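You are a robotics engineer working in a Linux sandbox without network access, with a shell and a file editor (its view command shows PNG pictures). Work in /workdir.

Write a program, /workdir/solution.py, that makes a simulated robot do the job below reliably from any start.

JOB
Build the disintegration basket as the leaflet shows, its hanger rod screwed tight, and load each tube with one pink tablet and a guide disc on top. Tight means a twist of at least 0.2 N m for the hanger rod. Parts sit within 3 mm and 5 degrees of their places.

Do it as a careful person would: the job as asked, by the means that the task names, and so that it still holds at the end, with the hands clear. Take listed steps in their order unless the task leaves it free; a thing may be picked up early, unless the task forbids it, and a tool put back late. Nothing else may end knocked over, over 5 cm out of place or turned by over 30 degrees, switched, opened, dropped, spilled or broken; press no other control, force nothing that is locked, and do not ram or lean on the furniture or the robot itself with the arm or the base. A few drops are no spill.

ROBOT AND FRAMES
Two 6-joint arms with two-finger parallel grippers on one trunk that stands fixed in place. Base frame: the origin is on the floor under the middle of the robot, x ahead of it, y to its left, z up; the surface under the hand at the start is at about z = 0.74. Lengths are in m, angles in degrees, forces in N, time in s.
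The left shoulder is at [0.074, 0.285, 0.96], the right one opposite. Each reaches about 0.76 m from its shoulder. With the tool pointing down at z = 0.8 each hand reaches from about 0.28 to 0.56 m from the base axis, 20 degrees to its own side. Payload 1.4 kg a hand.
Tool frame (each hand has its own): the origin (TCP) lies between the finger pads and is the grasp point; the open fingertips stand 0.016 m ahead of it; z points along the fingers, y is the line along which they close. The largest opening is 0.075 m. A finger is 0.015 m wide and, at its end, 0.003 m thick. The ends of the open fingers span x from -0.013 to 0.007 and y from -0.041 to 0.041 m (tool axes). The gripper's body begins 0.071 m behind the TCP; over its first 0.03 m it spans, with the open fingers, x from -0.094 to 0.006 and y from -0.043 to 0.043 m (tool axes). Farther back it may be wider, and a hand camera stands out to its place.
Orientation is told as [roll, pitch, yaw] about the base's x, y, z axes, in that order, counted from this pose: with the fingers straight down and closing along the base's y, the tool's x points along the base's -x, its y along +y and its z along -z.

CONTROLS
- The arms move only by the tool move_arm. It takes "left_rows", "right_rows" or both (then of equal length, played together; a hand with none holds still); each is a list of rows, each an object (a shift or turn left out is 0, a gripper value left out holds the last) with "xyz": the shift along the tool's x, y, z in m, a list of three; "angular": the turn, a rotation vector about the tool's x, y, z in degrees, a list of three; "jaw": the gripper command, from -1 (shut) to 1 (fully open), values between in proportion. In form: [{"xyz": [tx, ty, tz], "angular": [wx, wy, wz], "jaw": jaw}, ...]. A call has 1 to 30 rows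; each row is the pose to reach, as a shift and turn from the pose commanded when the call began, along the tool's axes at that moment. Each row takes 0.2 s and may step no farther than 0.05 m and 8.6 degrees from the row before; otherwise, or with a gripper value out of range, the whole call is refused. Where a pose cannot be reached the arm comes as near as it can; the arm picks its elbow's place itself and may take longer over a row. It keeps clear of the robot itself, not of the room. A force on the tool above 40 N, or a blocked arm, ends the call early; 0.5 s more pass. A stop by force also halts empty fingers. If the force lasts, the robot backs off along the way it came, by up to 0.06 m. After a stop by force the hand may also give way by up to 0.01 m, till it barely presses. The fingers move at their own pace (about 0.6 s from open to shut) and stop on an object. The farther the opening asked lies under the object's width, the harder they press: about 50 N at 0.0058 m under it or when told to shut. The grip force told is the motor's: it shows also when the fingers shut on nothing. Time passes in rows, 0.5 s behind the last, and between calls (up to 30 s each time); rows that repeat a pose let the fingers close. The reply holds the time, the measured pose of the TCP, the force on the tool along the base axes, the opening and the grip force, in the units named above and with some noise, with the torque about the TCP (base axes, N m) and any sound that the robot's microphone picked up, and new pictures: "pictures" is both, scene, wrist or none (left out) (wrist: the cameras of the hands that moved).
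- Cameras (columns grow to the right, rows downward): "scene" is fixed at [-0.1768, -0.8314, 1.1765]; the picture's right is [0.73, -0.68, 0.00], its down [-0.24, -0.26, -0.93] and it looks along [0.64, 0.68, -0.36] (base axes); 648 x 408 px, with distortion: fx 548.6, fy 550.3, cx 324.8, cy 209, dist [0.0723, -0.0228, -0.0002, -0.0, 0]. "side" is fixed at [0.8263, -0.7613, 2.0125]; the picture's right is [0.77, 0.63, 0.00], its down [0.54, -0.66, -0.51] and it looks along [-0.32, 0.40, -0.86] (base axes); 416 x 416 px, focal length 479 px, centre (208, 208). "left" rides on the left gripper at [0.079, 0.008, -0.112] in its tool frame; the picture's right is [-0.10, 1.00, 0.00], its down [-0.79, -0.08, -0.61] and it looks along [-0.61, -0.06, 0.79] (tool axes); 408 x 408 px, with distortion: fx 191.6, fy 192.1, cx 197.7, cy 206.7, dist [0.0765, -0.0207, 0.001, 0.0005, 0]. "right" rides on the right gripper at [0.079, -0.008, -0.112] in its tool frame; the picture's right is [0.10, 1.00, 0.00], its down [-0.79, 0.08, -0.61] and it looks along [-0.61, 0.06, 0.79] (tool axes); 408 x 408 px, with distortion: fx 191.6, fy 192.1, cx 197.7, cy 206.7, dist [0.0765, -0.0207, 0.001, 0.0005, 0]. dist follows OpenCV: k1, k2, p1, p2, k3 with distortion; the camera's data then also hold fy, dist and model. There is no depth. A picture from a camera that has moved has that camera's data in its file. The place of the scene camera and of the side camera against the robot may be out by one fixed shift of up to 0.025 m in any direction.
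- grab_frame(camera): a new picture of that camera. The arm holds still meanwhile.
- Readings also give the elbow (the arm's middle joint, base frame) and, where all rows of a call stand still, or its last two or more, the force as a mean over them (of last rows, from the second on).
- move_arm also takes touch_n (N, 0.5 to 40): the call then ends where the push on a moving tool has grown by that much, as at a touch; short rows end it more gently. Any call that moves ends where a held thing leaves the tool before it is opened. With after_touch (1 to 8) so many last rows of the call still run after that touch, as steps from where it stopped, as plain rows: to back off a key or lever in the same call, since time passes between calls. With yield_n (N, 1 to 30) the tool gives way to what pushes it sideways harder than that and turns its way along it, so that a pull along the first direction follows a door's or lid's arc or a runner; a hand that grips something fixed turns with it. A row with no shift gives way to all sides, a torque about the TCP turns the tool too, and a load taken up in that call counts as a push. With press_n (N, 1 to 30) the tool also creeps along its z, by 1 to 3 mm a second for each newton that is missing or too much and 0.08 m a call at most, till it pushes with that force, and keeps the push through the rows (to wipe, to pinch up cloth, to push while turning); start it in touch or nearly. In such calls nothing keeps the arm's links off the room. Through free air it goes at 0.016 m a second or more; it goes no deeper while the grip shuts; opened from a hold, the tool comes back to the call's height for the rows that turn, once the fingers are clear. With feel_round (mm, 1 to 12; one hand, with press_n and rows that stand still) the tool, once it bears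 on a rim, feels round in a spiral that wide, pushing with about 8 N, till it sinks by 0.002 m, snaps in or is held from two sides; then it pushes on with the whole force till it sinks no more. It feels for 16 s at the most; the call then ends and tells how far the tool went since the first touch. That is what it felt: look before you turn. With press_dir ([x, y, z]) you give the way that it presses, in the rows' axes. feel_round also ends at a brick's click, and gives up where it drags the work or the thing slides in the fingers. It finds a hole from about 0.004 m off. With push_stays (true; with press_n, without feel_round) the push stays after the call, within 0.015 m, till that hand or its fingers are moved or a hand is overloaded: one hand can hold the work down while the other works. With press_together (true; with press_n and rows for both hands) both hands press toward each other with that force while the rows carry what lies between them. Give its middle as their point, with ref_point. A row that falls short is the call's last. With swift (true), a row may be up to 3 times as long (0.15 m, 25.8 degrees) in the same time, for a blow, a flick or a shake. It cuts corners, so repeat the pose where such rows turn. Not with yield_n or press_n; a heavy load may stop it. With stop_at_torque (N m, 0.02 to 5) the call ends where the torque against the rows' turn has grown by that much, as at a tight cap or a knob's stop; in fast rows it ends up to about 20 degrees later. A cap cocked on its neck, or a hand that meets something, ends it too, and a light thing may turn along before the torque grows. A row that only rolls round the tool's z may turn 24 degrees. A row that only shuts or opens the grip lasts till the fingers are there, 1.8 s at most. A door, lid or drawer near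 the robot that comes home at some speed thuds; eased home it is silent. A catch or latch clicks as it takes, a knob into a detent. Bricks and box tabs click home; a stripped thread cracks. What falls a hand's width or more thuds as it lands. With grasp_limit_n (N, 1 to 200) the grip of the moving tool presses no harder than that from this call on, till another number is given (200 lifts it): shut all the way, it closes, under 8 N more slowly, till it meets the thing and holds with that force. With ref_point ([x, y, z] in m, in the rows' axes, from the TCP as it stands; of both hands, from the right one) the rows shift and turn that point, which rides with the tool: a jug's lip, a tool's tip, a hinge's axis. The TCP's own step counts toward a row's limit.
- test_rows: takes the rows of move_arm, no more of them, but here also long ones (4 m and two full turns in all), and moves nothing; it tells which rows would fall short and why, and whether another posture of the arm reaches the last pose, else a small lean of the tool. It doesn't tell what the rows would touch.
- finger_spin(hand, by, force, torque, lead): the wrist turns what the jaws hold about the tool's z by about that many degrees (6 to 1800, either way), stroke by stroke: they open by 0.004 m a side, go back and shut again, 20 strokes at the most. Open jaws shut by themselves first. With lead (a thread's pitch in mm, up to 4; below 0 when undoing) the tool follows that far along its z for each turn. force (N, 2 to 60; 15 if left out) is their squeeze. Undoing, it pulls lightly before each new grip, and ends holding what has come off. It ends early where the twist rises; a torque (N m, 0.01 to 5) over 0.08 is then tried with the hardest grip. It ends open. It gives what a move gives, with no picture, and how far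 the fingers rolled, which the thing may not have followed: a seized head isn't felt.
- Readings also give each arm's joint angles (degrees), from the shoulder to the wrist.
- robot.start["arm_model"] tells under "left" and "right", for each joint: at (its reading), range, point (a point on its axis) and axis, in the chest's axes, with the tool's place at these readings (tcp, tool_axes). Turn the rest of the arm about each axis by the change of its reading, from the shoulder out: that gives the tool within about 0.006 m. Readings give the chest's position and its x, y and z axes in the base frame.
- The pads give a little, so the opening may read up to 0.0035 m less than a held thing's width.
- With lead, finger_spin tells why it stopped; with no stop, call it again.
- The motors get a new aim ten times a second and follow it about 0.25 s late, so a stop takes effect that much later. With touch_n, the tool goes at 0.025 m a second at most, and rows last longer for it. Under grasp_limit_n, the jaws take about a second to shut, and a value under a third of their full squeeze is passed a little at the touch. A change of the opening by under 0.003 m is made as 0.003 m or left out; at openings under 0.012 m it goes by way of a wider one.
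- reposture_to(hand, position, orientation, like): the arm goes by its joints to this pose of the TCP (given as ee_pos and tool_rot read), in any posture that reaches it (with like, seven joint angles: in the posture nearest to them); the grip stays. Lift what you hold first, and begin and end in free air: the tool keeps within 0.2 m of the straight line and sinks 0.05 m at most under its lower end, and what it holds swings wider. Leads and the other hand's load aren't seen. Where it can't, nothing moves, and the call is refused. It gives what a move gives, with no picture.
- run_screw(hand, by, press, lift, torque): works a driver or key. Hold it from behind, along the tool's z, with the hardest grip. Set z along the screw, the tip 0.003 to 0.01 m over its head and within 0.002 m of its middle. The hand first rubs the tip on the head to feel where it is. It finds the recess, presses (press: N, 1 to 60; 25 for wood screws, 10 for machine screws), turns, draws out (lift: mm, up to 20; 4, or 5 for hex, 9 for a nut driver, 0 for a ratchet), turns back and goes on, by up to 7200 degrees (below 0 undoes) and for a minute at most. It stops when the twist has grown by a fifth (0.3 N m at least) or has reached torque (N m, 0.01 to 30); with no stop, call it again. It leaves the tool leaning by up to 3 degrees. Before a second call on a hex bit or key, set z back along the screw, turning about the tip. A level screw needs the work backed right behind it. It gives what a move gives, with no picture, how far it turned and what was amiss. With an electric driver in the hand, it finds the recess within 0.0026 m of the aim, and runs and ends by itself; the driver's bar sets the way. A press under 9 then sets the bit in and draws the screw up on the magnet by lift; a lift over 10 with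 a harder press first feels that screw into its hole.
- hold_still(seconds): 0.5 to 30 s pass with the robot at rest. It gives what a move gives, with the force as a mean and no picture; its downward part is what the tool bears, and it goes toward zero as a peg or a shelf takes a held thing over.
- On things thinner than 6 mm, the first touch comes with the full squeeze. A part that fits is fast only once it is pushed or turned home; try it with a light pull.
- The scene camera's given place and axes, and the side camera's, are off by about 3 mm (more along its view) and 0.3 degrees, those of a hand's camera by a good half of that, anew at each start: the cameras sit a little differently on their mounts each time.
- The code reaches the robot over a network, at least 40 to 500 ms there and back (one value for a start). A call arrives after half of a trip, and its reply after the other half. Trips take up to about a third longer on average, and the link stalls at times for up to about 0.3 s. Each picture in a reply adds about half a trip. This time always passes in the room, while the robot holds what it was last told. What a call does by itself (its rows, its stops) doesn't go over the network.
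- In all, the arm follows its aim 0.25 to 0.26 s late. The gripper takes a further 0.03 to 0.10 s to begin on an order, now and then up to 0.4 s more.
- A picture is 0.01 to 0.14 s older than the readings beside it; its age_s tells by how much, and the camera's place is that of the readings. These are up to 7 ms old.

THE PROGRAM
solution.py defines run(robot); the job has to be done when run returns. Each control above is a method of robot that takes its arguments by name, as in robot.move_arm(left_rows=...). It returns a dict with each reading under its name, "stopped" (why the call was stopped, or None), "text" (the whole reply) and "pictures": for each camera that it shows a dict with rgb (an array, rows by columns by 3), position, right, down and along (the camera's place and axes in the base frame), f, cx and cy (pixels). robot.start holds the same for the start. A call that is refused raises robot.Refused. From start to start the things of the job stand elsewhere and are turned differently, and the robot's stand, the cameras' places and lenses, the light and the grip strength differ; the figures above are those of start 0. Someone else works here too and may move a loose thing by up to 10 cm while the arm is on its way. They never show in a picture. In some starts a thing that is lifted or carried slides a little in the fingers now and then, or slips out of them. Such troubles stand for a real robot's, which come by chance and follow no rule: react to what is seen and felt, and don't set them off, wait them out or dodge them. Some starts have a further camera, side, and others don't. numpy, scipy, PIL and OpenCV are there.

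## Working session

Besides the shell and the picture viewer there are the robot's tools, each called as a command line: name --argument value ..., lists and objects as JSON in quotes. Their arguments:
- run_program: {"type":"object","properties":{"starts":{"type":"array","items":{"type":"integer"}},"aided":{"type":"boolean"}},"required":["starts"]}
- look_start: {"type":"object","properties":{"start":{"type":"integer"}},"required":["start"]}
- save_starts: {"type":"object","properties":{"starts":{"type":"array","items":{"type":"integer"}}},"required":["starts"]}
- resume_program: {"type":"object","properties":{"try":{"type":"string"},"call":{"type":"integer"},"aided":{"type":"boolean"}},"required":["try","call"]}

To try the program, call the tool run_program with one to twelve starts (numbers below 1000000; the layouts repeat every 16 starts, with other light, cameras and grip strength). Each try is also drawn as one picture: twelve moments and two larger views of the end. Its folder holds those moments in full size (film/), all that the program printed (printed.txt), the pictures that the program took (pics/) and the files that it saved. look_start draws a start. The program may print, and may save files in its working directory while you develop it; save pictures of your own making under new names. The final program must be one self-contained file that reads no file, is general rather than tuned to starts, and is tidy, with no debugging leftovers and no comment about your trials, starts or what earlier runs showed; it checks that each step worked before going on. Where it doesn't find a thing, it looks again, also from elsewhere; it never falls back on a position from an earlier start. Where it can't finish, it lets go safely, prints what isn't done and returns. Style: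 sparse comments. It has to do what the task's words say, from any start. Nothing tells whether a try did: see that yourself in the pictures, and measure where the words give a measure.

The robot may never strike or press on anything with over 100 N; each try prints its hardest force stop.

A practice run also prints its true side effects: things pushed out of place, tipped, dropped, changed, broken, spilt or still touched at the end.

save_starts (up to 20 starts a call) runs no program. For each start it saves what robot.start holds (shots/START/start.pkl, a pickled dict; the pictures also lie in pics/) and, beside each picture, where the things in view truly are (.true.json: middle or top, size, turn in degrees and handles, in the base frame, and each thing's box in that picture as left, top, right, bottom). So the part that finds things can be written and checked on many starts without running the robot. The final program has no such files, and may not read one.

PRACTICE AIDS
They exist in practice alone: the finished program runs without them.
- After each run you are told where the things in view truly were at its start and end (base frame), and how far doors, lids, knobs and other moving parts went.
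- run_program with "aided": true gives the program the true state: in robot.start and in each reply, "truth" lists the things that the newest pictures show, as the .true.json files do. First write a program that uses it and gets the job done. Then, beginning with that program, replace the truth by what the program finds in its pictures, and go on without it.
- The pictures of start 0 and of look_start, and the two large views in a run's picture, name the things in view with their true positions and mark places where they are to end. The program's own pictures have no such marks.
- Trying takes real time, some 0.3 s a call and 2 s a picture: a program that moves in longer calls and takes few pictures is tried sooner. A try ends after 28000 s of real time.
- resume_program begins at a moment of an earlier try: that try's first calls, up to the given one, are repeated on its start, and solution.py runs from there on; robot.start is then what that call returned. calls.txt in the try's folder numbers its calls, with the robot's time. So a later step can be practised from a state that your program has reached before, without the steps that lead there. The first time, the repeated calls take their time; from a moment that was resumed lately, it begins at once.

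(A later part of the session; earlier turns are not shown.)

```bash
cd /workdir && cat src/p4_calib.py src/p5_find.py
```

```text
# ---------------------------------------------------------------- the stand and the arms' calibration

def match_plate(image, cell, hole_radius, scale=1.):
    """Best match of a white plate with six holes in a plan view: score, row, column and turn."""
    half = int(0.058 * scale / cell)
    x, y = np.mgrid[-half:half + 1, -half:half + 1] * cell / scale
    best = (-1, 0, 0, 0)
    for turn in np.arange(-30, 30, 6) * DEG:
        template = np.hypot(x, y) < PLATE_R
        for hole in carry(rot(Z, turn), HOLES):
            template &= np.hypot(x - hole[0], y - hole[1]) > hole_radius
        scores = cv2.matchTemplate(image, template.astype(np.float32), cv2.TM_CCOEFF_NORMED)
        _, score, _, (column, row) = cv2.minMaxLoc(scores)
        best = max(best, (score, row + half, column + half, turn))
    return best


def spot_base(view):
    """Finds the lower plate on its teal stand in a picture whose pose may be several degrees out."""
    teal = is_teal(view.rgb) & (view.open_sky > 0)
    count, _, stats, centres = cv2.connectedComponentsWithStats(teal.astype(np.uint8))
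    if count < 2 or stats[1:, 4].max() < 200:
        return None
    middle = view.at_height(centres[1 + stats[1:, 4].argmax()], PLATE_Z - 0.01)
    steps = np.arange(-0.12, 0.12, 0.002)
    image = view.plan(view.rgb[..., 0], middle[0] + steps, middle[1] + steps, PLATE_Z)[0]
    (score, row, column, turn), scale = max((match_plate(image, 0.002, 13.5 * MM, s), s) for s in (0.84, 0.92, 1, 1.09, 1.19))
    if score < 0.55:
        return None
    place = view.eye + ([middle[0] + steps[row], middle[1] + steps[column], PLATE_Z] - view.eye) / scale
    rough = Fit([view], base_shape, at(place) @ rot(Z, turn), slack(20, 20, 5, 5), (4, 3, 2))
    fits = [Fit([view], base_shape, rough.pose @ rot(Z, k * 60 * DEG), slack(20, 20, 8, 8), (2, 1.5)) for k in (-1, 0, 1)]
    best = max(fits, key=lambda fit: fit.count)
    return best if best.quality > 0.6 and best.count > 110 else None


class Calibration:
    """The errors of both arms and the pose of the base, from sightings of the base."""

    # per arm: pose of the root, joint offsets, pose of the camera on its mount
    PRIOR = np.r_[slack(8, 3, 0.5, 0.01), np.array([0.6, 0.5, 0.5, 2.5, 1.5, 3]) * DEG, slack(1.5, 1.5, 0.2, 0.2)]
    WOBBLE = np.diag(slack(0.3, 0.3, 0.08, 0.08)) ** 2

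    def __init__(self, arms):
        self.arms, self.sightings = arms, []
        self.x = None

    @staticmethod
    def base_pose(x):
        return shift(x[0], x[1], PLATE_Z) @ rot(Z, x[2])

    @property
    def base(self):
        return self.base_pose(self.x)

    def add(self, view, fit):
        turn = bearing(fit.pose[:3, 0])
        if self.x is None:
            self.x = np.r_[fit.place[:2], wrap(turn, np.pi), np.zeros(36)]
        seen, spread = inv(view.pose) @ fit.pose, fit.spread
        if abs(wrap(turn - self.x[2])) > np.pi / 2:
            half_turn = np.array([-1, -1, 1] * 2)
            seen, spread = seen @ rot(Z, np.pi), spread * np.outer(half_turn, half_turn)
        self.sightings.append((self.arms.index(view.arm), view.reading, seen, inv(np.linalg.cholesky(spread + self.WOBBLE))))

    def errors(self, x):
        e = x[3:].reshape(2, 18) * self.PRIOR
        roots = at([arm.told_root for arm in self.arms]) @ twist(e[:, :6])
        return roots, e[:, 6:12], np.array([CAMERA_MOUNT[arm.side] for arm in self.arms]) @ twist(e[:, 12:])

    def solve(self):
        which, readings, seen, whiten = map(np.array, zip(*self.sightings))

        def misses(x):
            roots, offsets, mounts = self.errors(x)
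            cameras = roots[which] @ forward(readings + sag(readings) + offsets[which]) @ mounts[which]
            miss = np.einsum('nij,nj->ni', whiten, untwist(inv(cameras @ seen) @ self.base_pose(x)))
            return np.r_[(miss / (1 + (norm(miss)[:, None] / 5) ** 2) ** 0.3).ravel(), x[3:]]

        result = least_squares(misses, self.x, x_scale=[0.005, 0.005, 0.01] + [1] * 36, max_nfev=60)
        self.x, self.misses = result.x, result.fun[:6 * len(which)].reshape(-1, 6)
        for arm, *errors in zip(self.arms, *self.errors(self.x)):
            arm.root, arm.offset, arm.mount = errors


# ---------------------------------------------------------------- finding things

def balance_colours(views, base):
    """Takes the colour of the bench round the stand as each camera's grey."""
    u, v = grid(np.arange(-0.1, 0.12, 0.01), np.arange(-0.4, 0.4, 0.01))
    points = carry(base, np.c_[u, v, 0 * u + TABLE - PLATE_Z])
    for arm in {view.arm for view in views}:
        own = [view for view in views if view.arm is arm]
        colours = np.vstack([sample(view.rgb, view.pixel(points))[view.shows(points)] for view in own])
        dull = np.ptp(colours, axis=1) < 0.35 * colours.max(1)
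        arm.bench_colour = np.median(colours[dull], 0)
    for view in views:
        for channel in ('colour', 'grey', 'green', 'pink'):
            vars(view).pop(channel, None)


def ring_of(inner, outer, cell):
    half = int(outer / cell)
    radius = np.hypot(*np.mgrid[-half:half + 1, -half:half + 1]) * cell
    return ((radius >= inner) & (radius <= outer)).astype(np.float32)


class Plan:
    """Plan views of a part of the bench, fused from several pictures."""

    CELL = 2 * MM

    def __init__(self, views, frame, near, far, half_width):
        self.views, self.frame = views, frame @ shift(near, -half_width, -frame[2, 3])
        self.shape = int((far - near) / self.CELL), int(2 * half_width / self.CELL)
        self.middle, self.pixels = frame[:3, 3], {}

    def point(self, row, column, z):
        return (self.frame @ shift(row * self.CELL, column * self.CELL, z))[..., :3, 3]

    def cell(self, points):
        return carry(inv(self.frame), np.atleast_2d(points))[..., :2] / self.CELL

    def fuse(self, channel, z):
        """The median of the pictures at a height, of a channel or a function of the view; NaN where none shows it."""
        if z not in self.pixels:
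            cells = np.dstack([*np.indices(self.shape) * self.CELL, np.full(self.shape, z)])
            points = carry(self.frame, cells).astype(np.float32)
            self.pixels[z] = []
            for view in self.views:
                uv = view.pixel(points).astype(np.float32)
                shown = (sample(view.open_sky, uv, cv2.INTER_NEAREST) > 0) & (norm(points - view.eye) < 0.66)
                self.pixels[z].append((uv, shown))
        images = [channel(view) if callable(channel) else getattr(view, channel) for view in self.views]
        stack = np.array([np.where(shown, sample(image, uv), np.nan) for image, (uv, shown) in zip(images, self.pixels[z])])
        stack.sort(0)
        count = (~np.isnan(stack)).sum(0, keepdims=True)
        return sum(np.take_along_axis(stack, k, 0)[0] for k in (np.maximum(count - 1, 0) // 2, count // 2)) / 2

    def peaks(self, score, least, apart):
        score = np.nan_to_num(score, nan=-9)
        rows, columns = np.nonzero((score == ndimage.maximum_filter(score, int(2 * apart / self.CELL) + 1)) & (score > least))
        return sorted(zip(score[rows, columns], rows, columns), reverse=True)

    def rectangles(self, image, length, width, turns, most=1, band=0.012):
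        """Poses on the bench where a rectangle stands out most above its border."""
        half = int((np.hypot(length, width) / 2 + band) / self.CELL)
        u, v = np.mgrid[-half:half + 1, -half:half + 1] * self.CELL
        scores = []
        for turn in turns:
            along, across = u * np.cos(turn) + v * np.sin(turn), v * np.cos(turn) - u * np.sin(turn)
            out = np.maximum(abs(along) - length / 2, abs(across) - width / 2)
            inside, border = (out < 0) & (out > -2 * band), (out > 0) & (out < band)
            scores.append(cv2.filter2D(image, -1, np.float32(inside / inside.sum() - border / border.sum())))
        scores = np.array(scores)
        return [at(self.point(row, column, TABLE)) @ rot(Z, bearing(self.frame[:3, 0]) + turns[scores[:, row, column].argmax()])
                for _, row, column in self.peaks(scores.max(0), 0.03, 0.03)[:most]]

    def patches(self, mask, least):
        """Rectangles (pose, length, width) round the parts of a mask that are wider than least, the largest first."""
        mask = cv2.morphologyEx(mask.astype(np.uint8), cv2.MORPH_OPEN, ring_of(0, least / 2, self.CELL).astype(np.uint8))
        contours = cv2.findContours(mask, cv2.RETR_EXTERNAL, cv2.CHAIN_APPROX_NONE)[0]
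        for contour in sorted(contours, key=cv2.contourArea, reverse=True):
            (row, column), size, turn = cv2.minAreaRect(contour[..., ::-1].copy())
            yield (at(self.point(row, column, TABLE)) @ rot(Z, bearing(self.frame[:3, 0]) + turn * DEG),
                   *(np.array(size) + 1) * self.CELL)

    def mean_over(self, image, inner, outer):
        """The mean over a ring round each cell."""
        ring = ring_of(inner, outer, self.CELL)
        return cv2.filter2D(image, -1, ring / ring.sum())


def lying(place, direction):
    return at(place) @ rot(Z, direction) @ rot(Y, np.pi / 2)


def best_views(views, place, most=6):
    return sorted((view for view in views if view.shows(place)[0]), key=lambda view: norm(view.eye - place))[:most]


def find_tubes(plan):
    layers = [np.nan_to_num(plan.fuse('green', TABLE + z)) for z in (0.013, 0.04, 0.066)]
    upright = np.minimum.reduce([plan.mean_over(layer, 0, 9 * MM) for layer in layers])
    top = np.nan_to_num(plan.fuse('grey', TABLE + TUBE_LEN), nan=1)
    rim = plan.mean_over(top, 10.5 * MM, 13.5 * MM) - np.maximum(plan.mean_over(top, 5 * MM, 8 * MM), plan.mean_over(top, 16 * MM, 19 * MM))
    peaks = plan.peaks(upright, 0.018, 0.015)[:20] + plan.peaks(rim * (upright > 0.02), 0.04, 0.015)[:10]
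    guesses = [(at(plan.point(row, column, TABLE + TUBE_LEN / 2 + 2 * MM)), slack(15, 4, 0.5, 0.01)) for _, row, column in peaks]
    low = plan.mean_over(layers[0], 0, 7 * MM)
    turns = np.arange(0, 180, 10) * DEG

    def moved(along, across, turn):
        row, column = carry(rot(Z, turn), np.array([[along, across, 0]]))[0, :2] / plan.CELL
        return cv2.warpAffine(low, np.array([[1, 0, -column], [0, 1, -row]]), low.shape[::-1])

    flat = np.array([np.minimum.reduce([moved(along, 0, turn) for along in (-0.029, -0.01, 0.01, 0.029)])
                     - sum(np.maximum(moved(0, across, turn), 0) for across in (-0.024, 0.024)) / 2 for turn in turns])
    for _, row, column in plan.peaks(flat.max(0), 0.018, 0.02)[:12]:
        direction = bearing(plan.frame[:3, 0]) + turns[flat[:, row, column].argmax()]
        guesses.append((lying(plan.point(row, column, TABLE + TUBE_R), direction), np.array([2, 10, 10, 140, 30, 0.1]) * MM))
    return [Fit(best_views(plan.views, guess[:3, 3]), tube_shape, guess, room, (6, 4, 3, 2, 1.5))
            for guess, room in guesses if best_views(plan.views, guess[:3, 3])]


def find_tablets(plan):
    pink = np.fmax.reduce([plan.fuse('pink', TABLE + z) for z in (0.004, 0.011, 0.018)])
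    pink = np.nan_to_num(pink)
    score = plan.mean_over(pink, 0, 4 * MM) - plan.mean_over(np.maximum(pink, 0), 14 * MM, 18 * MM)
    fits = []
    for _, row, column in plan.peaks(score, 0.1, 0.008)[:20]:
        place = plan.point(row, column, TABLE + 0.006)
        if best_views(plan.views, place):
            fits.append(Fit(best_views(plan.views, place), tablet_shape, at(place), slack(10, 6, 1, 0.01), (5, 3, 2, 1.5)))
    return fits


def find_discs(plan):
    fits = []
    for z in (TABLE + 0.0235, TABLE + DISC_THICK):
        grey = np.nan_to_num(plan.fuse('grey', z), nan=1)
        brightest = cv2.dilate(plan.mean_over(grey, 0, 3 * MM), ring_of(20 * MM, 23 * MM, plan.CELL).astype(np.uint8))
        for _, row, column in plan.peaks(plan.mean_over(grey, 0, 9 * MM) - brightest, 0.15, 0.012)[:14]:
            place = plan.point(row, column, z - DISC_THICK / 2)
            if best_views(plan.views, place):
                fits.append(Fit(best_views(plan.views, place), disc_shape, at(place), slack(6, 1.5, 0.5, 0.01), (3, 2, 1.5)))
    return fits


def find_lid(plan):
    fits = []
    grey = np.nan_to_num(plan.fuse('grey', TABLE + LID_THICK), nan=1)
    places = plan.point(*np.indices(plan.shape), TABLE)
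    grey[norm((places - plan.middle)[..., :2]) < 0.065] = 0.7
    for _ in range(3):
        _, row, column, turn = match_plate(grey, plan.CELL, 11 * MM)
        guess = at(plan.point(row, column, TABLE + LID_THICK)) @ rot(Z, bearing(plan.frame[:3, 0]) + turn)
        grey[norm((places - guess[:3, 3])[..., :2]) < PLATE_R] = 0.7
        if best_views(plan.views, guess[:3, 3]):
            fits.append(Fit(best_views(plan.views, guess[:3, 3]), lid_shape, guess, slack(6, 2, 1, 6)))
    return fits


def find_disc_rack(plan, discs):
    """The dark rack under the row of discs."""
    dark = -np.clip(np.nan_to_num(plan.fuse('grey', TABLE + 0.004), nan=1), 0.5, 1.05)
    guesses = plan.rectangles(dark, *DISC_RACK[:2], np.arange(0, 180, 3) * DEG, 3)
    if len(discs) > 1:
        a, b = max(itertools.combinations(discs, 2), key=lambda pair: norm(pair[0] - pair[1]))
        guesses += [at([*(a + b)[:2] / 2, TABLE]) @ rot(Z, bearing(a - b)) @ shift(y=side * RAIL_OFFSET) for side in (-1, 1)]
    fits = [Fit(best_views(plan.views, guess[:3, 3]), box_shape(DISC_RACK), guess @ shift(z=DISC_RACK[2] / 2), slack(4, 1, 0.1, 3), (3, 2, 1.5))
            for guess in guesses if best_views(plan.views, guess[:3, 3])]
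    best = max(fits, key=lambda fit: fit.quality + 0.1 * sum(norm(disc - fit.place) < 0.13 for disc in discs), default=None)
    return best and at([*best.place[:2], TABLE]) @ rot(Z, bearing(best.pose[:3, 0]))


def find_leaflet_foot(plan):
    """The middle of the leaflet's lower edge, with x pointing behind it."""
    grey = np.clip(np.nan_to_num(plan.fuse('grey', TABLE + 0.003), nan=1), 0.9, 1.5)
    grey[:int(plan.cell(plan.middle)[0, 0] + 0.06 / plan.CELL)] = 1
    u, v = np.mgrid[-110:111, -110:111] * plan.CELL
    best = (0, 0, 0, 0)
    for turn in np.arange(-30, 30.1, 1.5) * DEG:
        behind, along = u * np.cos(turn) + v * np.sin(turn), v * np.cos(turn) - u * np.sin(turn)
        step = np.sign(behind) * (abs(behind) < 0.012) * (abs(along) < 0.21)
        _, score, _, (column, row) = cv2.minMaxLoc(cv2.filter2D(grey, -1, np.float32(step / abs(step).sum())))
        best = max(best, (score, row, column, turn))
    return at(plan.point(best[1], best[2], TABLE)) @ rot(Z, bearing(plan.frame[:3, 0]) + best[3]) if best[0] > 0.06 else None


def find_holder(plan):
    top = np.nan_to_num(plan.fuse('grey', TABLE + HOLDER[2]), nan=1)
    foot = np.nan_to_num(plan.fuse('grey', TABLE + 0.004), nan=1)
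    grey = np.clip(np.maximum(top, foot), 0.5, 1.1)
    block = plan.mean_over(grey, 0.05, 0.065) - plan.mean_over(grey, 0, 0.026)
    hole = np.minimum(plan.mean_over(top, 0.011, 0.02), 0.85) - plan.mean_over(top, 0, 0.005)
    away = norm((plan.point(*np.indices(plan.shape), TABLE) - plan.middle)[..., :2])
    fits = []
    for _, row, column in plan.peaks((np.minimum(hole, 0.4 * block) + 0.2 * hole) * (away > 0.1) * (away < 0.45), 0.02, 0.015)[:16]:
        guess = at(plan.point(row, column, TABLE + HOLDER[2] / 2))
        views = best_views(plan.views, guess[:3, 3], 5)
        fits += [Fit(views, box_shape(HOLDER), guess @ rot(Z, turn), slack(4, 1, 0.1, 10), (3, 2, 1.5))
                 for turn in np.arange(0, 90, 15) * DEG if views]
    return fits
```

```bash
cd /workdir && cat src/p6_plan.py src/p7_site.py
```

```text
# ---------------------------------------------------------------- what stands on the bench

class Solid:
    """A box about its middle, or a cylinder along its z. One that does not bear only marks room to keep out of."""

    def __init__(self, pose, size, is_round=False, bears=True):
        self.pose, self.half, self.is_round, self.bears = pose, np.array(size) / 2, is_round, bears

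    def distance(self, points):
        local = abs((points - self.pose[:3, 3]) @ self.pose[:3, :3])
        x, y, z = local[..., 0] - self.half[0], local[..., 1] - self.half[1], local[..., 2] - self.half[2]
        if self.is_round:
            x, y = np.hypot(local[..., 0], local[..., 1]) - self.half[0], -1.
        outside = np.sqrt(np.maximum(x, 0) ** 2 + np.maximum(y, 0) ** 2 + np.maximum(z, 0) ** 2)
        return outside + np.minimum(np.maximum(np.maximum(x, y), z), 0)


def block(foot, length, width, height, bears=True):
    return Solid(foot @ shift(z=height / 2), (length, width, height), bears=bears)


def post(foot, radius, height):
    return Solid(foot @ shift(z=height / 2), (2 * radius, 2 * radius, height), True)


def clearance(solids, tools, balls, far=0.03):
    """For each tool pose, the smallest gap (up to far) between balls that ride on it and the bench or the solids."""
    points = carry(tools, balls[:, :3])
    gap = np.minimum((points[..., 2] - balls[:, 3]).min(-1) - TABLE, far)
    for group in np.array_split(np.argsort(balls[:, 2]), min(4, len(balls))):
        middle = balls[group, :3].mean(0)
        bound = (norm(balls[group, :3] - middle) + balls[group, 3]).max()
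        middles = carry(tools, middle[None])[..., 0, :]
        for solid in solids:
            near = solid.distance(middles) < bound + gap
            if near.any():
                gap[near] = np.minimum(gap[near], (solid.distance(points[near][:, group]) - balls[group, 3]).min(-1))
    return gap


def sight_room(solids, place, toward):
    """How widely the line of sight that leaves a place in some direction passes the solids."""
    line = place + unit(toward)[..., None, :] * np.arange(0.025, 0.09, 0.008)[:, None]
    return np.minimum.reduce([solid.distance(line).min(-1) for solid in solids])


def grip(lean, height, ahead=0., deep=9 * MM):
    """The tool in a thing's frame: the point (ahead, deep) of the fingers lies on the thing's axis at this height."""
    return shift(z=height) @ facing(0, lean * DEG) @ shift(-ahead, 0, -deep)


def tip_grip(lean, lowest):
    """A grip with the lowest corner of the fingers at a given height, and near the thing's axis."""
    tool = grip(lean, 0, min(lean / 6, 4) * MM, 14 * MM)
    return shift(z=lowest - carry(tool, FINGER)[:, 2].min()) @ tool


class Kind:
    """A kind of part: its cylinders (radius, bottom, top), how it looks, and the grips that suit it, each with a cost."""

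    def __init__(self, name, parts, width, shape, grips, spins=24, reversible=True, lift=0.035, touch=0., squeeze=25):
        self.name, self.parts, self.width, self.shape = name, parts, width, shape
        self.lift, self.touch, self.squeeze = lift, touch, squeeze
        self.apart = 0.05 if not reversible else 0.85 * width
        self.bottom = min(low for _, low, _ in parts)
        self.grips, self.grip_costs = map(np.array, zip(*grips))
        self.turns = rot(Z, np.arange(spins) * 2 * np.pi / spins)
        if reversible:
            self.turns = np.vstack([self.turns, rot(X, np.pi) @ self.turns])
        rings = [circle((0, 0, z), radius, 8 + 10 * (radius > 0.02), np.zeros(3))[0] for radius, low, high in parts
                 for z in np.linspace(low, high, int((high - low) / 0.02) + 2)]
        self.balls = np.pad(np.vstack(rings), ((0, 0), (0, 1)))

    def solids(self, pose):
        return [post(pose @ shift(z=low), radius, high - low) for radius, low, high in self.parts]


LEANS = range(0, 61, 5)
TUBE = Kind('tube', [(TUBE_R, -TUBE_LEN / 2, TUBE_LEN / 2)], 2 * TUBE_R, tube_shape,
            [(grip(lean, TUBE_LEN / 2 - depth * MM), cost) for lean in range(-70, 76, 5)
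             for depth, cost in ((2, 1.5), (12, 0), (26, 0.3)) if lean > 0 or lean % 10 == 0], spins=36)
LID = Kind('top plate', [(PLATE_R, -LID_THICK, 0), (HUB_R, 0, HUB_HEIGHT)], 2 * HUB_R, lid_shape,
           [(rot(Z, spin * DEG) @ tip_grip(lean, 2.5 * MM), 0) for lean in LEANS for spin in range(0, 60, 10)],
           spins=6, reversible=False)
ROD = Kind('rod', [(ROD_R, -ROD_LEN, KNOB_HEIGHT + BUTTON_HEIGHT), (KNOB_R, 0, KNOB_HEIGHT)], 2 * KNOB_R, rod_shape,
           [(grip(lean, 9 * MM), 0) for lean in LEANS], spins=36, reversible=False, lift=0.05, squeeze=50)
TABLET = Kind('tablet', [(TABLET_R, -TABLET_THICK / 2, TABLET_THICK / 2)], 2 * TABLET_R, tablet_shape,
              [(tip_grip(lean, -1.7 * MM), 0) for lean in LEANS] + [(grip(lean, 0, 3 * MM, 14 * MM), 1) for lean in range(-80, -10, 10)],
              spins=36, touch=6 * MM)
DISC = Kind('disc', [(DISC_R, -DISC_THICK / 2, DISC_THICK / 2)], 2 * DISC_R, disc_shape,
            [(tip_grip(lean, 0.5 * MM), lean / 12) for lean in LEANS] + [(grip(lean, 0, 0, 12 * MM), 4) for lean in range(-80, -10, 10)],
            spins=36, squeeze=40)


class Thing:
    def __init__(self, kind, pose, merit=1.):
        self.kind, self.pose, self.merit = kind, pose, merit

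    @property
    def place(self):
        return self.pose[:3, 3]

    @property
    def solids(self):
        return self.kind.solids(self.pose)


def furniture(plan, base, things):
    """The stand, the racks, the leaflet and other blocks on the bench."""
    foot = base @ shift(z=TABLE - PLATE_Z)
    solids = [block(foot, 0.14, 0.14, 0.012), block(foot, 0.112, 0.112, 0.019), post(foot, PLATE_R, PLATE_Z - TABLE),
              post(base, 0.004, 0.016)]
    for pose, length, width in itertools.islice(plan.patches(plan.fuse(lambda view: np.float32(is_blue(view.colour)), TABLE + 0.008) > 0.5, 0.04), 1):
        solids += [block(pose, length, width, 0.008), block(pose, length - 0.045, width - 0.045, 0.015, False)]
    discs = [thing.place for thing in things if thing.kind is DISC]
    rack = find_disc_rack(plan, discs)
    if rack is not None:
        rail = RAIL_OFFSET * np.sign(sum(np.sign((disc - rack[:3, 3]) @ rack[:3, 1]) for disc in discs) + 0.5)
        solids += [block(rack, *DISC_RACK), block(rack @ shift(y=rail), DISC_RACK[0], 0.017, 0.014),
                   block(rack @ shift(y=-rail), DISC_RACK[0], 0.012, 0.014)]
    leaflet = find_leaflet_foot(plan)
    if leaflet is not None:
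        solids.append(block(leaflet @ rot(Y, 28 * DEG) @ shift(0.1, 0, -0.01), 0.2, 0.45, 0.32, False))
    places = plan.point(*np.indices(plan.shape), TABLE)
    dark = cv2.morphologyEx(np.uint8(plan.fuse('grey', TABLE + 0.004) < 0.76), cv2.MORPH_CLOSE, np.ones((7, 7))) > 0
    dark &= (np.minimum.reduce([solid.distance(places) for solid in solids]) > 0.03) & (abs(carry(inv(foot), places)[..., 0]) < 0.19)
    blocks = [block(pose, length, width, 0.1, False) for pose, length, width in plan.patches(dark, 0.04) if max(length, width) > 0.11]
    solids += [solid for solid in blocks if all(solid.distance(thing.place) > 0 for thing in things)]
    return solids


# ---------------------------------------------------------------- planning

BODY = [block(shift(-0.02), 0.32, 0.44, 1.4), block(shift(), 0.325, 0.87, 0.92),
        *(post(shift(0.06, y), 0.075, 1.01) for y in (-0.3, 0.3))]
FOREARM_BALLS = np.array([[0, 0, -z, 0.04] for z in (0, 0.05, 0.1)])


class Goal:
    """Where a thing is to be taken or let go; the hand comes straight down to it from rise above.
    After failures, other postures are preferred."""

    def __init__(self, kind, pose, solids, rise, gape, sight_cost=0, failures=0):
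        self.kind, self.pose, self.solids, self.rise, self.gape = kind, pose, solids, rise, gape
        self.sight_cost = sight_cost
        self.whim, self.taste = min(2 * failures, 4), np.random.default_rng(failures).normal(0, 1.5, 6)
        self.tables = {}

    def judge(self, arm, tools):
        """The cost of each tool pose: infinite where it is out of reach or something is in the way."""
        costs = np.full(len(tools), np.inf)
        q, q_above = arm.solve(tools), arm.solve(shift(z=self.rise) @ tools)
        which = np.flatnonzero(~np.isnan(q + q_above).any(-1))
        hand = hand_balls(self.kind.width + self.gape)
        solids = self.solids + BODY
        which = which[clearance(solids + self.kind.solids(self.pose), tools[which], hand, 0.001) > 0.5 * MM]
        lifts = shift(z=np.r_[0.006, np.arange(0.025, self.rise + 0.015, 0.025)])
        gap = clearance(solids, lifts[:, None] @ tools[which], hand, 0.012).min(0)
        body_gap = clearance(solids, lifts[:, None] @ tools[which], PALM, 0.025).min(0)
        body_gap = np.minimum(body_gap, clearance(self.solids, arm.root @ link_frames(q[which])[1], FOREARM_BALLS))
        q, straightest = q[which], np.minimum(q, q_above)[which, 2] - ELBOW_BEND
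        eye = (tools[which] @ arm.mount)[:, :3, 3] - self.pose[:3, 3]
        cost = (0.008 / np.maximum(gap, 1e-4) + 0.02 / np.maximum(body_gap, 1e-4) + (20 * DEG / straightest) ** 1.5
                + (abs(q[:, 4:]) / [1.3, 1.7]).sum(1) ** 2 + 2 * np.maximum(0.5 - unit(eye)[:, 2], 0) / 0.3)
        cost += self.sight_cost * np.clip(1.5 - 2.5 * sight_room(solids, self.pose[:3, 3], eye) / self.kind.width, 0, 1)
        cost += self.whim * np.cos(q @ self.taste) ** 2
        costs[which] = np.where((gap > 1 * MM) & (body_gap > 4 * MM), cost, np.inf)
        return costs

    def options(self, arm, grips):
        """For each grip, the lowest cost and the tool pose that has it."""
        tools = self.pose @ self.kind.turns[None] @ grips[:, None]
        costs = self.judge(arm, tools.reshape(-1, 4, 4)).reshape(tools.shape[:2])
        return costs.min(1), tools[np.arange(len(grips)), costs.argmin(1)]

    def table(self, arm):
        if arm not in self.tables:
            self.tables[arm] = self.options(arm, self.kind.grips)
        return self.tables[arm]


def best_leg(arms, start, end):
    """The best way to carry a thing from one goal to another in one grip."""
    legs = []
    for arm in arms:
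        (there, picks), (back, places) = start.table(arm), end.table(arm)
        costs = there + back + start.kind.grip_costs
        k = costs.argmin()
        legs.append(SimpleNamespace(cost=costs[k], arm=arm, pick=picks[k], place=places[k], end=end))
    return min(legs, key=lambda leg: leg.cost)


def first_leg(arms, start, end, rests):
    """The first leg of the cheapest journey, which may set the thing down once or twice to take it anew."""
    best = best_leg(arms, start, end)
    cost, stop_cost = best.cost, 6
    if cost > 14:
        firsts = [leg for leg in (best_leg(arms, start, rest) for rest in rests()) if leg.cost < np.inf]
        lasts = [(best_leg(arms, rest, end).cost, rest) for rest in rests()]
        for leg in firsts:
            onward = min(last + (0 if rest is leg.end else stop_cost + best_leg(arms, leg.end, rest).cost)
                         for last, rest in lasts)
            if leg.cost + stop_cost + onward < cost:
                best, cost = leg, leg.cost + stop_cost + onward
    return best if cost < np.inf else None


def free_spots(arms, solids, base, count=4):
    """Open places on the bench in easy reach of an arm."""
    u, v = grid(np.arange(-0.18, 0.1, 0.015), np.arange(-0.45, 0.45, 0.015))
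    places = carry(base, np.c_[u, v, 0 * u + TABLE - PLATE_Z])
    room = np.minimum.reduce([solid.distance(places) for solid in solids + BODY])
    reach = np.array([norm((places - arm.root[:3, 3])[:, :2]) for arm in arms])
    merit = np.minimum(room, 0.08) - 0.4 * np.maximum(abs(reach - 0.38).min(0) - 0.05, 0) - 0.03 * reach.max(0)
    spots = []
    for k in np.argsort(-merit):
        if len(spots) < count and room[k] > 0.03 and all(norm(places[k] - spot) > 0.09 for spot in spots):
            spots.append(places[k])
    return spots


def rests_for(kind, spots, solids):
    """Ways to set a thing down for a new grip."""
    height = -kind.bottom
    poses = [at(spot) @ shift(z=height + drop) for spot in spots for drop in ((0, 0.009) if height < 0.006 else (0,))]
    if kind is TUBE:
        poses += [lying(spot + [0, 0, TUBE_R], turn * DEG) for spot in spots for turn in range(0, 180, 30)]
    return [Goal(kind, pose, solids, kind.lift, 0.01) for pose in poses if kind is not ROD
            and min(solid.distance(carry(pose, kind.balls[:, :3])).min() for solid in solids) > 0.012]


# ---------------------------------------------------------------- the workplace

PARK = (-30, 0.2, 1.0, 0)
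SURVEY = [(-15, 0.26, 0.98, 0), (12, 0.26, 0.98, 0), (42, 0.26, 0.98, 0),
          (45, 0.44, 0.98, 15), (28, 0.44, 0.98, 15), (10, 0.44, 0.98, 15), (-10, 0.44, 0.98, 15)]
ELSEWHERE = [(0, 0.19, 0.95, -15), (30, 0.19, 0.95, -15), (55, 0.3, 0.98, 0),
             (48, 0.55, 0.97, 32), (34, 0.55, 0.97, 32), (20, 0.55, 0.97, 32), (4, 0.55, 0.97, 32), (-14, 0.55, 0.97, 32)]
OWN_WIDTH = 0.45  # to either side of the stand; what lies farther out is likely somebody else's
FINDERS = {TUBE: find_tubes, LID: find_lid, ROD: find_holder, DISC: find_discs, TABLET: find_tablets}


class Workplace:
    """The arms, and what they have seen of the bench."""

    def __init__(self, robot):
        self.robot = robot
        self.arms = [Arm(robot, side) for side in ('left', 'right')]
        self.active = None
        self.base = None
        self.fixed, self.loose, self.fitted = [], [], []
        self.furniture, self.fences, self.holder = [], [], None
        self.failures = []

    def failures_of(self, kind, place):
        return sum(other is kind and norm((spot - place)[:2]) < 0.012 for other, spot in self.failures)

    def on_base(self, place):
        return norm((place - self.base[:3, 3])[:2]) < PLATE_R + 5 * MM

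    def solids(self, but=None):
        return self.fixed + self.fences + [solid for thing in self.loose + self.fitted if thing is not but for solid in thing.solids]

    def other_hand(self, arm):
        return post(at(self.arms[arm is self.arms[0]].tool[:3, 3] - [0, 0, 0.03]), 0.11, 0.4)

    def room(self, arm, joints, solids, opening):
        frames = [arm.root @ frame for frame in link_frames(joints)]
        riding = np.vstack([hand_balls(opening), arm.load])
        return np.minimum(clearance(solids + BODY, frames[3], riding), clearance(solids, frames[1], FOREARM_BALLS))

    def go(self, arm, goal, opening=None, look=False):
        """Takes the arm to these joint angles by the shortest of a few ways that is clear."""
        if np.isnan(goal).any():
            raise Setback('out of reach')
        if self.active not in (None, arm):
            self.park()
        self.active = arm
        solids = self.solids() + [self.other_hand(arm)]
        last_width = arm.opening if opening is None else opening

        def raised(q):
            above = arm.solve(shift(z=np.array([0.03, 0.06, 0.1])) @ arm.pose(q))
            back = [[q - [0, angle, 0, 0, 0, 0]] for angle in (0.1, 0.2, 0.35, 0.55)]
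            return [[]] + [[p] for p in above if not np.isnan(p).any()] + back

        ways = [np.array([arm.joints] + up + down + [goal]) for up in raised(arm.joints) for down in raised(goal)]
        best = None
        for way in sorted(ways, key=lambda way: norm(np.diff(forward(way)[:, :3, 3], axis=0)).sum() + 0.02 * len(way)):
            joints = np.vstack([np.linspace(a, b, int(abs(a - b).max() / 0.025) + 2) for a, b in zip(way, way[1:])])
            gap = np.concatenate([self.room(arm, half, solids, width) for half, width
                                  in zip(np.array_split(joints, 2), (max(arm.opening, last_width), last_width))])
            gone = np.r_[0, np.cumsum(norm(np.diff(forward(joints)[:, :3, 3], axis=0)))]
            wanted = np.minimum(0.025, np.minimum(gap[0] + 0.2 * gone, gap[-1] + 0.2 * (gone[-1] - gone)) - 0.002)
            shortfall = (wanted - gap).max()
            if best is None or shortfall < best[0]:
                best = shortfall, way
            if shortfall <= 0:
                break
        print('  go', arm.side, len(best[1]), round(best[0], 4), (arm.pose(goal)[:3, 3] * 1e3).round(), (goal / DEG).round())  #D
        if best[0] > 0.015 or gap[-1] < 0:
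            raise Setback('no clear way')
        arm.travel(best[1][1:], opening=opening, look=look)
        arm.check()
        return arm.look() if look else None

    def park(self):
        arm, self.active = self.active, None
        self.go(arm, arm.station(*PARK))
        self.active = None

    def survey(self, stations, aside=0):
        views = []
        for arm in sorted(self.arms, key=lambda arm: arm is not self.active):
            for swing, *rest in stations:
                with suppress(Setback):
                    views.append(self.go(arm, arm.station(swing + aside, *rest), 0, look=True))
        return views

    def calibration_poses(self, arm, view, base, count=6):
        """Postures of wide variety, well above the bench, from which the camera sees the base."""
        random = np.random.default_rng(0)
        places = base[:3, 3] + random.uniform([-0.25, -0.2, 0.14], [0.03, 0.2, 0.3], (40000, 3))
        yaw, lean, roll = random.uniform([-2.5, -1, -0.6], [2.5, 0.6, 0.6], (40000, 3)).T
        tools = at(places) @ rot(Z, yaw) @ rot(Y, lean) @ rot(X, roll) @ DOWN
        q = arm.solve(tools, 6 * DEG)
        seen = carry(inv(tools @ arm.mount), base[None, :3, 3])[:, 0]
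        uv = view.image_of(seen) - view.centre
        good = (abs(q[:, 0]) < 1.2) & (norm(seen) < 0.34) & (abs(uv - [0, -105]) < [120, 45]).all(1)
        q, tools = q[good], tools[good]
        behind = block(base @ shift(x=0.28), 0.4, 2, 1)
        q = q[clearance([block(base, 2, 2, 0.12), behind, *BODY, self.other_hand(arm)], tools, hand_balls(0)[::3]) > 0.01]
        chosen = [arm.joints]
        for _ in range(count if len(q) else 0):
            chosen.append(q[norm((q[:, None] - chosen) * [3, 2, 2, 1, 1, 0.6]).min(1).argmax()])
        return sorted(chosen[1:], key=lambda q: q[5])

    def calibrate(self, views):
        """Finds the base and the errors of the arms. Returns the views with those taken on the way."""
        calibration = Calibration(self.arms)

        def add(view):
            fit = spot_base(view)
            if fit:
                calibration.add(view, fit)
            return view

        for view in views:
            add(view)
        if not calibration.sightings:
            raise Setback('the lower plate was not found')
        calibration.solve()
        base = calibration.base
        self.fixed = [block(base @ shift(z=-0.02), 0.6, 1.4, 0.13), block(base @ shift(x=0.34), 0.3, 0.7, 0.22)]
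        for arm in self.arms[::-1]:
            own = next(view for view in views if view.arm is arm)
            for q in self.calibration_poses(arm, own, base):
                with suppress(Setback):
                    views.append(add(self.go(arm, q, look=True)))
        calibration.solve()
        print('calibration', len(calibration.sightings), norm(calibration.misses).round(1), calibration.x[:3], [a.offset / DEG for a in self.arms])  #D
        self.calibration = calibration  #D
        self.base = calibration.base
        for view in views:
            view.update()
        balance_colours(views, self.base)
        return views

    def support(self, pose, kind, reach=0.008):
        """How far up a thing has to go to rest on the bench or the furniture; None if that is more than reach either way."""
        lifts = np.arange(-reach, reach, 0.25 * MM)
        balls = kind.balls * [0.7, 0.7, 1, 1] if is_upright(pose) else kind.balls
        free = clearance([solid for solid in self.fixed if solid.bears], shift(z=lifts) @ pose, balls) > 0
        return lifts[free.argmax()] if free.any() and not free[0] else None

    def on_support(self, pose, kind, reach=0.008):
        return shift(z=self.support(pose, kind, reach) or 0) @ pose

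    def across(self, place):
        return (place - self.base[:3, 3]) @ self.base[:3, 1]

    def merit(self, kind, fit):
        """High for a find that is well seen, lies within the job's part of the bench and rests on something."""
        merit = fit.quality - 3 * max(abs(self.across(fit.place)) - OWN_WIDTH, 0) - self.on_base(fit.place)
        if self.furniture and kind is not ROD:
            merit -= 0.3 * (self.support(fit.pose, kind) is None)
            merit -= 0.5 * any(solid.distance(fit.place) < 4 * MM for solid in self.fixed if solid.half[2] > 0.015)
        return merit

    def likeliest(self, kind, fits, count):
        """The best of the finds, without those that repeat a better one."""
        things = []
        for thing in sorted((Thing(kind, fit.pose, self.merit(kind, fit)) for fit in fits), key=lambda thing: -thing.merit):
            if thing.merit > 0.15 and all(norm((thing.place - other.place)[:2]) > kind.apart for other in things):
                things.append(thing)
        return sorted(things, key=lambda thing: 0.1 * self.failures_of(kind, thing.place) - thing.merit)[:count]

    def take_stock(self, views, wanted, furnish):
        """Finds so many loose things of each kind, and if asked also the furniture. Tells whether all were well seen."""
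        plan = Plan(views, self.base, -0.27, 0.36, 0.64)
        fits = {kind: FINDERS[kind](plan) for kind, count in wanted.items() if count}
        if furnish:
            self.furniture = []
            things = [thing for kind in fits for thing in self.likeliest(kind, fits[kind], wanted[kind])]
            self.furniture = furniture(plan, self.base, things)
        if ROD in fits and (furnish or self.holder is None or self.failures_of(ROD, self.holder.place)):
            self.holder = next(iter(self.likeliest(ROD, fits[ROD], 1)), self.holder)
        self.fixed = self.furniture + ([Solid(self.holder.pose, HOLDER)] if self.holder else [])
        things = [thing for kind in fits if kind is not ROD for thing in self.likeliest(kind, fits[kind], wanted[kind])]
        for thing in things:
            thing.pose = self.on_support(thing.pose, thing.kind)
        if wanted[ROD] and self.holder:
            things.append(Thing(ROD, at([*self.holder.place[:2], TABLE + 0.005 + ROD_LEN]), self.holder.merit))
        for kind in fits:  #D
            print(kind.name, [(round(float(f.merit), 2), *(f.place * 1e3).round().astype(int).tolist()) for f in self.likeliest(kind, fits[kind], wanted[kind] + 2)])  #D
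        self.loose = [thing for thing in self.loose if self.on_base(thing.place)] + things
        edges = [side * max([OWN_WIDTH + 0.02] + [side * self.across(thing.place) + 0.07 for thing in things]) for side in (-1, 1)]
        self.fences = [block(self.base @ shift(0.1, edge + 0.3 * np.sign(edge), TABLE - PLATE_Z), 0.5, 0.6, 0.12) for edge in edges]
        return all(sum(thing.kind is kind and thing.merit > 0.35 for thing in self.loose) >= count for kind, count in wanted.items())

    def look_round(self, wanted, views=()):
        """Takes stock of the bench, and looks again from elsewhere if something is missing."""
        furnish, aside = bool(views), 7 * np.sin(2.4 * len(self.failures))
        views = list(views) or self.survey(SURVEY, aside)
        if not self.take_stock(views, wanted, furnish):
            self.take_stock(views + self.survey(ELSEWHERE, aside), wanted, furnish)
```

```bash
cd /workdir && cat src/p8_hand.py; cat src/dev.py src/z_run.py
```

```text
# ---------------------------------------------------------------- taking and setting down

GAPE = 10 * MM
SLIDES = [shift(x * MM, 0, z * MM + 0.01) @ rot(Y, turn * DEG) @ shift(z=-0.01)
          for x, z, turn in itertools.product(range(-8, 9, 4), range(-4, 13, 4), (-8, 0, 8))]
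PECKS = [radius * MM * np.array([np.cos(2.4 * k), np.sin(2.4 * k), 0]) for k, radius in enumerate([0, 0, *np.linspace(1, 3, 14)])]


def turned_like(pose, model):
    """The pose, spun about its own z to lie as near as it can to the model."""
    return pose @ rot(Z, bearing((inv(pose) @ model)[:3, 0]))


class Hands(Workplace):
    def sight(self, thing, views, across=4):
        """Measures a thing that rests on the bench anew."""
        level = inv(thing.pose) @ at(thing.place)
        spin = 4 if thing.kind is LID or not is_upright(thing.pose) else 0.01
        fit = Fit(views, thing.kind.shape, thing.pose, slack_about(level, slack(across, 1, 0.3, spin)), (6, 4, 3, 2, 1.5))
        print('  sight', thing.kind.name, round(fit.quality, 2), fit.count, (fit.place - thing.place) * 1e3)  #D
        if fit.quality < (0.2 if thing.kind is ROD else 0.3):
            self.loose.remove(thing)
            raise Setback(f'the {thing.kind.name} is not where it was')
        thing.pose = fit.pose

    def pick(self, thing, leg):
        arm, kind = leg.arm, thing.kind
        grasp = inv(thing.pose) @ leg.pick
        self.robot.tag = 'hover'  #D
        views = [self.go(arm, arm.solve(shift(z=kind.lift) @ leg.pick), kind.width + GAPE, look=True)]
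        self.sight(thing, views)
        tool = self.on_support(thing.pose, kind) @ grasp
        arm.descend(tool, (0.024, 0.014, 0.007))
        level = self.feel_top(arm, tool, (tool @ inv(grasp))[2, 3] + DISC_THICK / 2) if kind is DISC and is_upright(thing.pose) else None
        self.robot.tag = 'at'  #D
        self.sight(thing, views * (level is None) + [arm.look()], 2)
        tool = thing.pose @ grasp
        if level is None:
            arm.settle(shift(z=0.007) @ tool, MM, 3)
            arm.descend(tool, (0.004, 0.002))
            arm.push(tool, shift(z=-kind.touch) @ tool)
        else:
            tool[2, 3] = level
            arm.descend(tool, (0.007, 0.003, 0))
            arm.settle(tool, MM, 4, 0.7 * MM)
        print('  tips', (carry(arm.tool, FINGER)[:, 2].min() - thing.place[2] - kind.bottom) * 1e3, arm.miss(tool)[:3] * 1e3)  #D
        arm.look()  #D
        arm.jaws(0, 6, grasp_limit_n=kind.squeeze)
        print('  width', arm.opening, arm.reply[arm.side + '_finger_force'])  #D
        hold = inv(arm.tool) @ thing.pose
        if not self.grips(arm, kind):
            arm.jaws(kind.width + GAPE)
            arm.rise(kind.lift)
            raise Setback(f'the {kind.name} was missed')
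        self.loose.remove(thing)
        arm.held, arm.hold = thing, shift(y=-hold[1, 3]) @ hold
        arm.descend(tool, [h for h in (0.008, 0.016, 0.028, 0.04) if kind is ROD])
        arm.rise(kind.lift - (arm.tool - tool)[2, 3])

    @staticmethod
    def feel_top(arm, tool, top):
        """Touches a flat top with shut fingers. Returns the height of the tool, put right by what that top is out."""
        touching = shift(z=top - carry(tool, FINGER)[:, 2].min()) @ tool
        opening = arm.opening
        arm.creep(shift(z=7 * MM) @ touching)
        arm.jaws(0)
        arm.push(touching, arm.pressing(3.5 * MM) @ shift(z=-2.5 * MM) @ touching)
        error = arm.miss(touching)[2] + 0.4 * MM
        print('  top', error * 1e3)  #D
        arm.push(shift(z=10 * MM) @ touching)
        arm.jaws(opening)
        return tool[2, 3] + error

    @staticmethod
    def grips(arm, kind):
        return -4.5 * MM < arm.opening - kind.width < 2 * MM

    def see_load(self, arm, view):
        """Measures how the thing lies in the fingers."""
        kind = arm.held.kind
        if not self.grips(arm, kind):
            raise Setback(f'the {kind.name} slipped out')
        place = (view.tool @ arm.hold)[:3, 3]
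        if kind in (TABLET, DISC) and sight_room(self.solids(), place, view.eye - place) < 0.3 * kind.width:
            return
        room = slack_about(inv(arm.hold) @ shift(z=0.01), np.r_[np.array([1, 0.5, 1]) * MM, np.array([0.7, 3, 0.7]) * DEG])
        if kind is DISC:
            pose, clearness = match_bores(view, view.tool @ arm.hold, room)
            pose = turned_like(pose, view.tool @ arm.hold)
            seen = clearness > 0.03
        else:
            fit = Fit([view], kind.shape, view.tool @ arm.hold, room)
            if kind is not TABLET:
                slid = max((Fit([view], kind.shape, view.tool @ slide @ arm.hold, room) for slide in SLIDES), key=lambda fit: fit.count)
                slid = Fit([view], kind.shape, slid.pose, room)
                print('  slid', fit.count, slid.count, (inv(view.tool) @ slid.pose - arm.hold)[:3, 3] * 1e3, untwist(inv(view.tool) @ slid.pose @ inv(arm.hold))[3:] / DEG)  #D
                fit = slid if slid.count > 1.25 * fit.count + 5 else fit
            pose, seen = fit.pose, fit.count > 12
            clearness = fit.count, fit.quality  #D
        hold = inv(view.tool) @ pose
        print('  load', np.round(clearness, 2), (hold - arm.hold)[:3, 3] * 1e3, untwist(hold @ inv(arm.hold))[3:] / DEG)  #D
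        if seen:
            arm.hold = hold

    def let_go(self, arm, gape, rise=0.035):
        thing = arm.held
        thing.pose = arm.tool @ arm.hold
        arm.jaws(thing.kind.width + gape, 4)
        arm.held = None
        arm.take_lead()
        arm.rise(rise)
        return thing

    def bring(self, leg):
        """Carries the held thing to high over its seat. Returns its pose in the seat, spun as the grip has it."""
        arm, end = leg.arm, leg.end
        pose = min(end.pose @ end.kind.turns, key=lambda turn: norm(untwist(inv(turn) @ leg.place @ arm.hold)[3:]))
        if end.kind is not LID:
            pose = turned_like(pose, leg.place @ arm.hold)
        self.robot.tag = 'gate'  #D
        self.go(arm, arm.solve(shift(z=end.rise) @ pose @ inv(arm.hold), 0), look=True)
        return pose

    def line_up(self, leg, pose, see_seat, over, within=0.8 * MM):
        """Looks and corrects until the held thing hangs so far over its seat. Returns the tool pose that puts it home."""
        arm = leg.arm
        for _ in range(5):
            view = arm.look()
            self.robot.tag = 'low'  #D
            self.see_load(arm, view)
            tool = see_seat(view) @ pose @ inv(arm.hold)
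            turned = norm(untwist(inv(leg.place) @ tool)[3:5]) > 5 * DEG
            if turned and leg.end.judge(arm, (pose @ inv(arm.hold))[None])[0] == np.inf:
                raise Setback(f'the {arm.held.kind.name} has turned in the fingers')
            miss = arm.miss(over @ tool)
            if norm(miss[:2]) < within and abs(miss[2]) < 2.5 * MM:
                break
            if miss[2] > 6 * MM:
                arm.descend(over @ tool, [h for h in (0.05, 0.02, 0.009, 0.004, 0) if h < miss[2] - 0.002])
            arm.settle(over @ tool, 0.75 * within)
        return tool

    def enter(self, leg, see_seat, entry, depth):
        """Lowers the held thing into a seat whose mouth it meets at this height over its place. Where it lands on the rim,
        it is lifted, seen anew and tried a little to one side. Returns the tool pose that puts it home."""
        arm, pose = leg.arm, self.bring(leg)
        for aside in PECKS:
            tool = self.line_up(leg, pose, see_seat, at(aside) @ shift(z=entry + 3.5 * MM))
            mouth = at(aside) @ shift(z=entry) @ tool
            arm.sink(mouth, np.arange(MM, depth + 4 * MM, 2 * MM), 5 * MM)
            print('  enter', aside * 1e3, arm.miss(mouth)[:3] * 1e3)  #D
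            if arm.miss(mouth)[2] < -0.6 * depth:
                return tool
            self.robot.tag = 'rim'; arm.look()  #D
            arm.creep(shift(z=14 * MM) @ mouth, shift(z=3.5 * MM) @ mouth)
        raise Setback(f'the {arm.held.kind.name} does not go in')


# ================================================================ development only
import pickle as _pickle, time as _time, traceback as _tb, io as _io, base64 as _b64, sys as _sys
np.set_printoptions(precision=2, suppress=True, linewidth=200)
_print = print
RESUME = None


class Halt(Exception):
    pass


def print(*a, **k):
    if 'file' in k: return _print(*a, **k)
    with open('dbg.txt', 'a') as f: _print(*a, file=f, **k)


class _P(_pickle.Pickler):
    def persistent_id(s, o):
        if isinstance(o, Logged): return 'robot'
        if isinstance(o, dict) and 'stopped' in o and 'text' in o: return 'reply'
        if isinstance(o, (type, Kind)):
            return next((n for n, v in globals().items() if v is o and n != 'SimpleNamespace'), None)


def undump(data, robot):
    u = _pickle.Unpickler(_io.BytesIO(data))
    u.persistent_load = lambda n: robot if n == 'robot' else robot.start if n == 'reply' else globals()[n]
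    return u.load()


class Logged:
    def __init__(s, robot, first=0):
        s._r = robot; s.start = robot.start; s.Refused = robot.Refused; s.log = [('start', {}, robot.start)]; s.tag = ''; s.first = first

    def __getattr__(s, name):
        def call(**kw):
            rep = getattr(s._r, name)(**kw)
            s.log.append((name, dict(kw, tag=s.tag), dict(rep)))
            return rep
        return call

    @property
    def n(s): return s.first + len(s.log) - 1

    def dump(s, job):
        with open(f'st{s.n}.pkl', 'wb') as f: _P(f).dump(job)
        print('DUMP', s.n)

    def save(s, **extra):
        _pickle.dump(dict(log=s.log, first=s.first, **extra), open('log.pkl', 'wb'))


def main(job):
    job.work()
    job.finish()
    _print('undone', job.undone())


def run(robot):
    robot = Logged(robot, RESUME[0] if RESUME else 0)
    job = undump(_b64.b64decode(RESUME[1]), robot) if RESUME else Job(robot)
    try:
        main(job)
    except Halt:
        pass
    except Exception:
        _tb.print_exc(file=_sys.stdout)
    robot.dump(job)
    robot.save()


def run(robot):
    job = Job(robot)
    try:
        job.work()
    except (Setback, robot.Refused) as setback:
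        print('Stopped:', setback)
    job.finish()
    print('Not done: ' + '; '.join(job.undone()) if job.undone() else 'The basket is built and loaded.')
```

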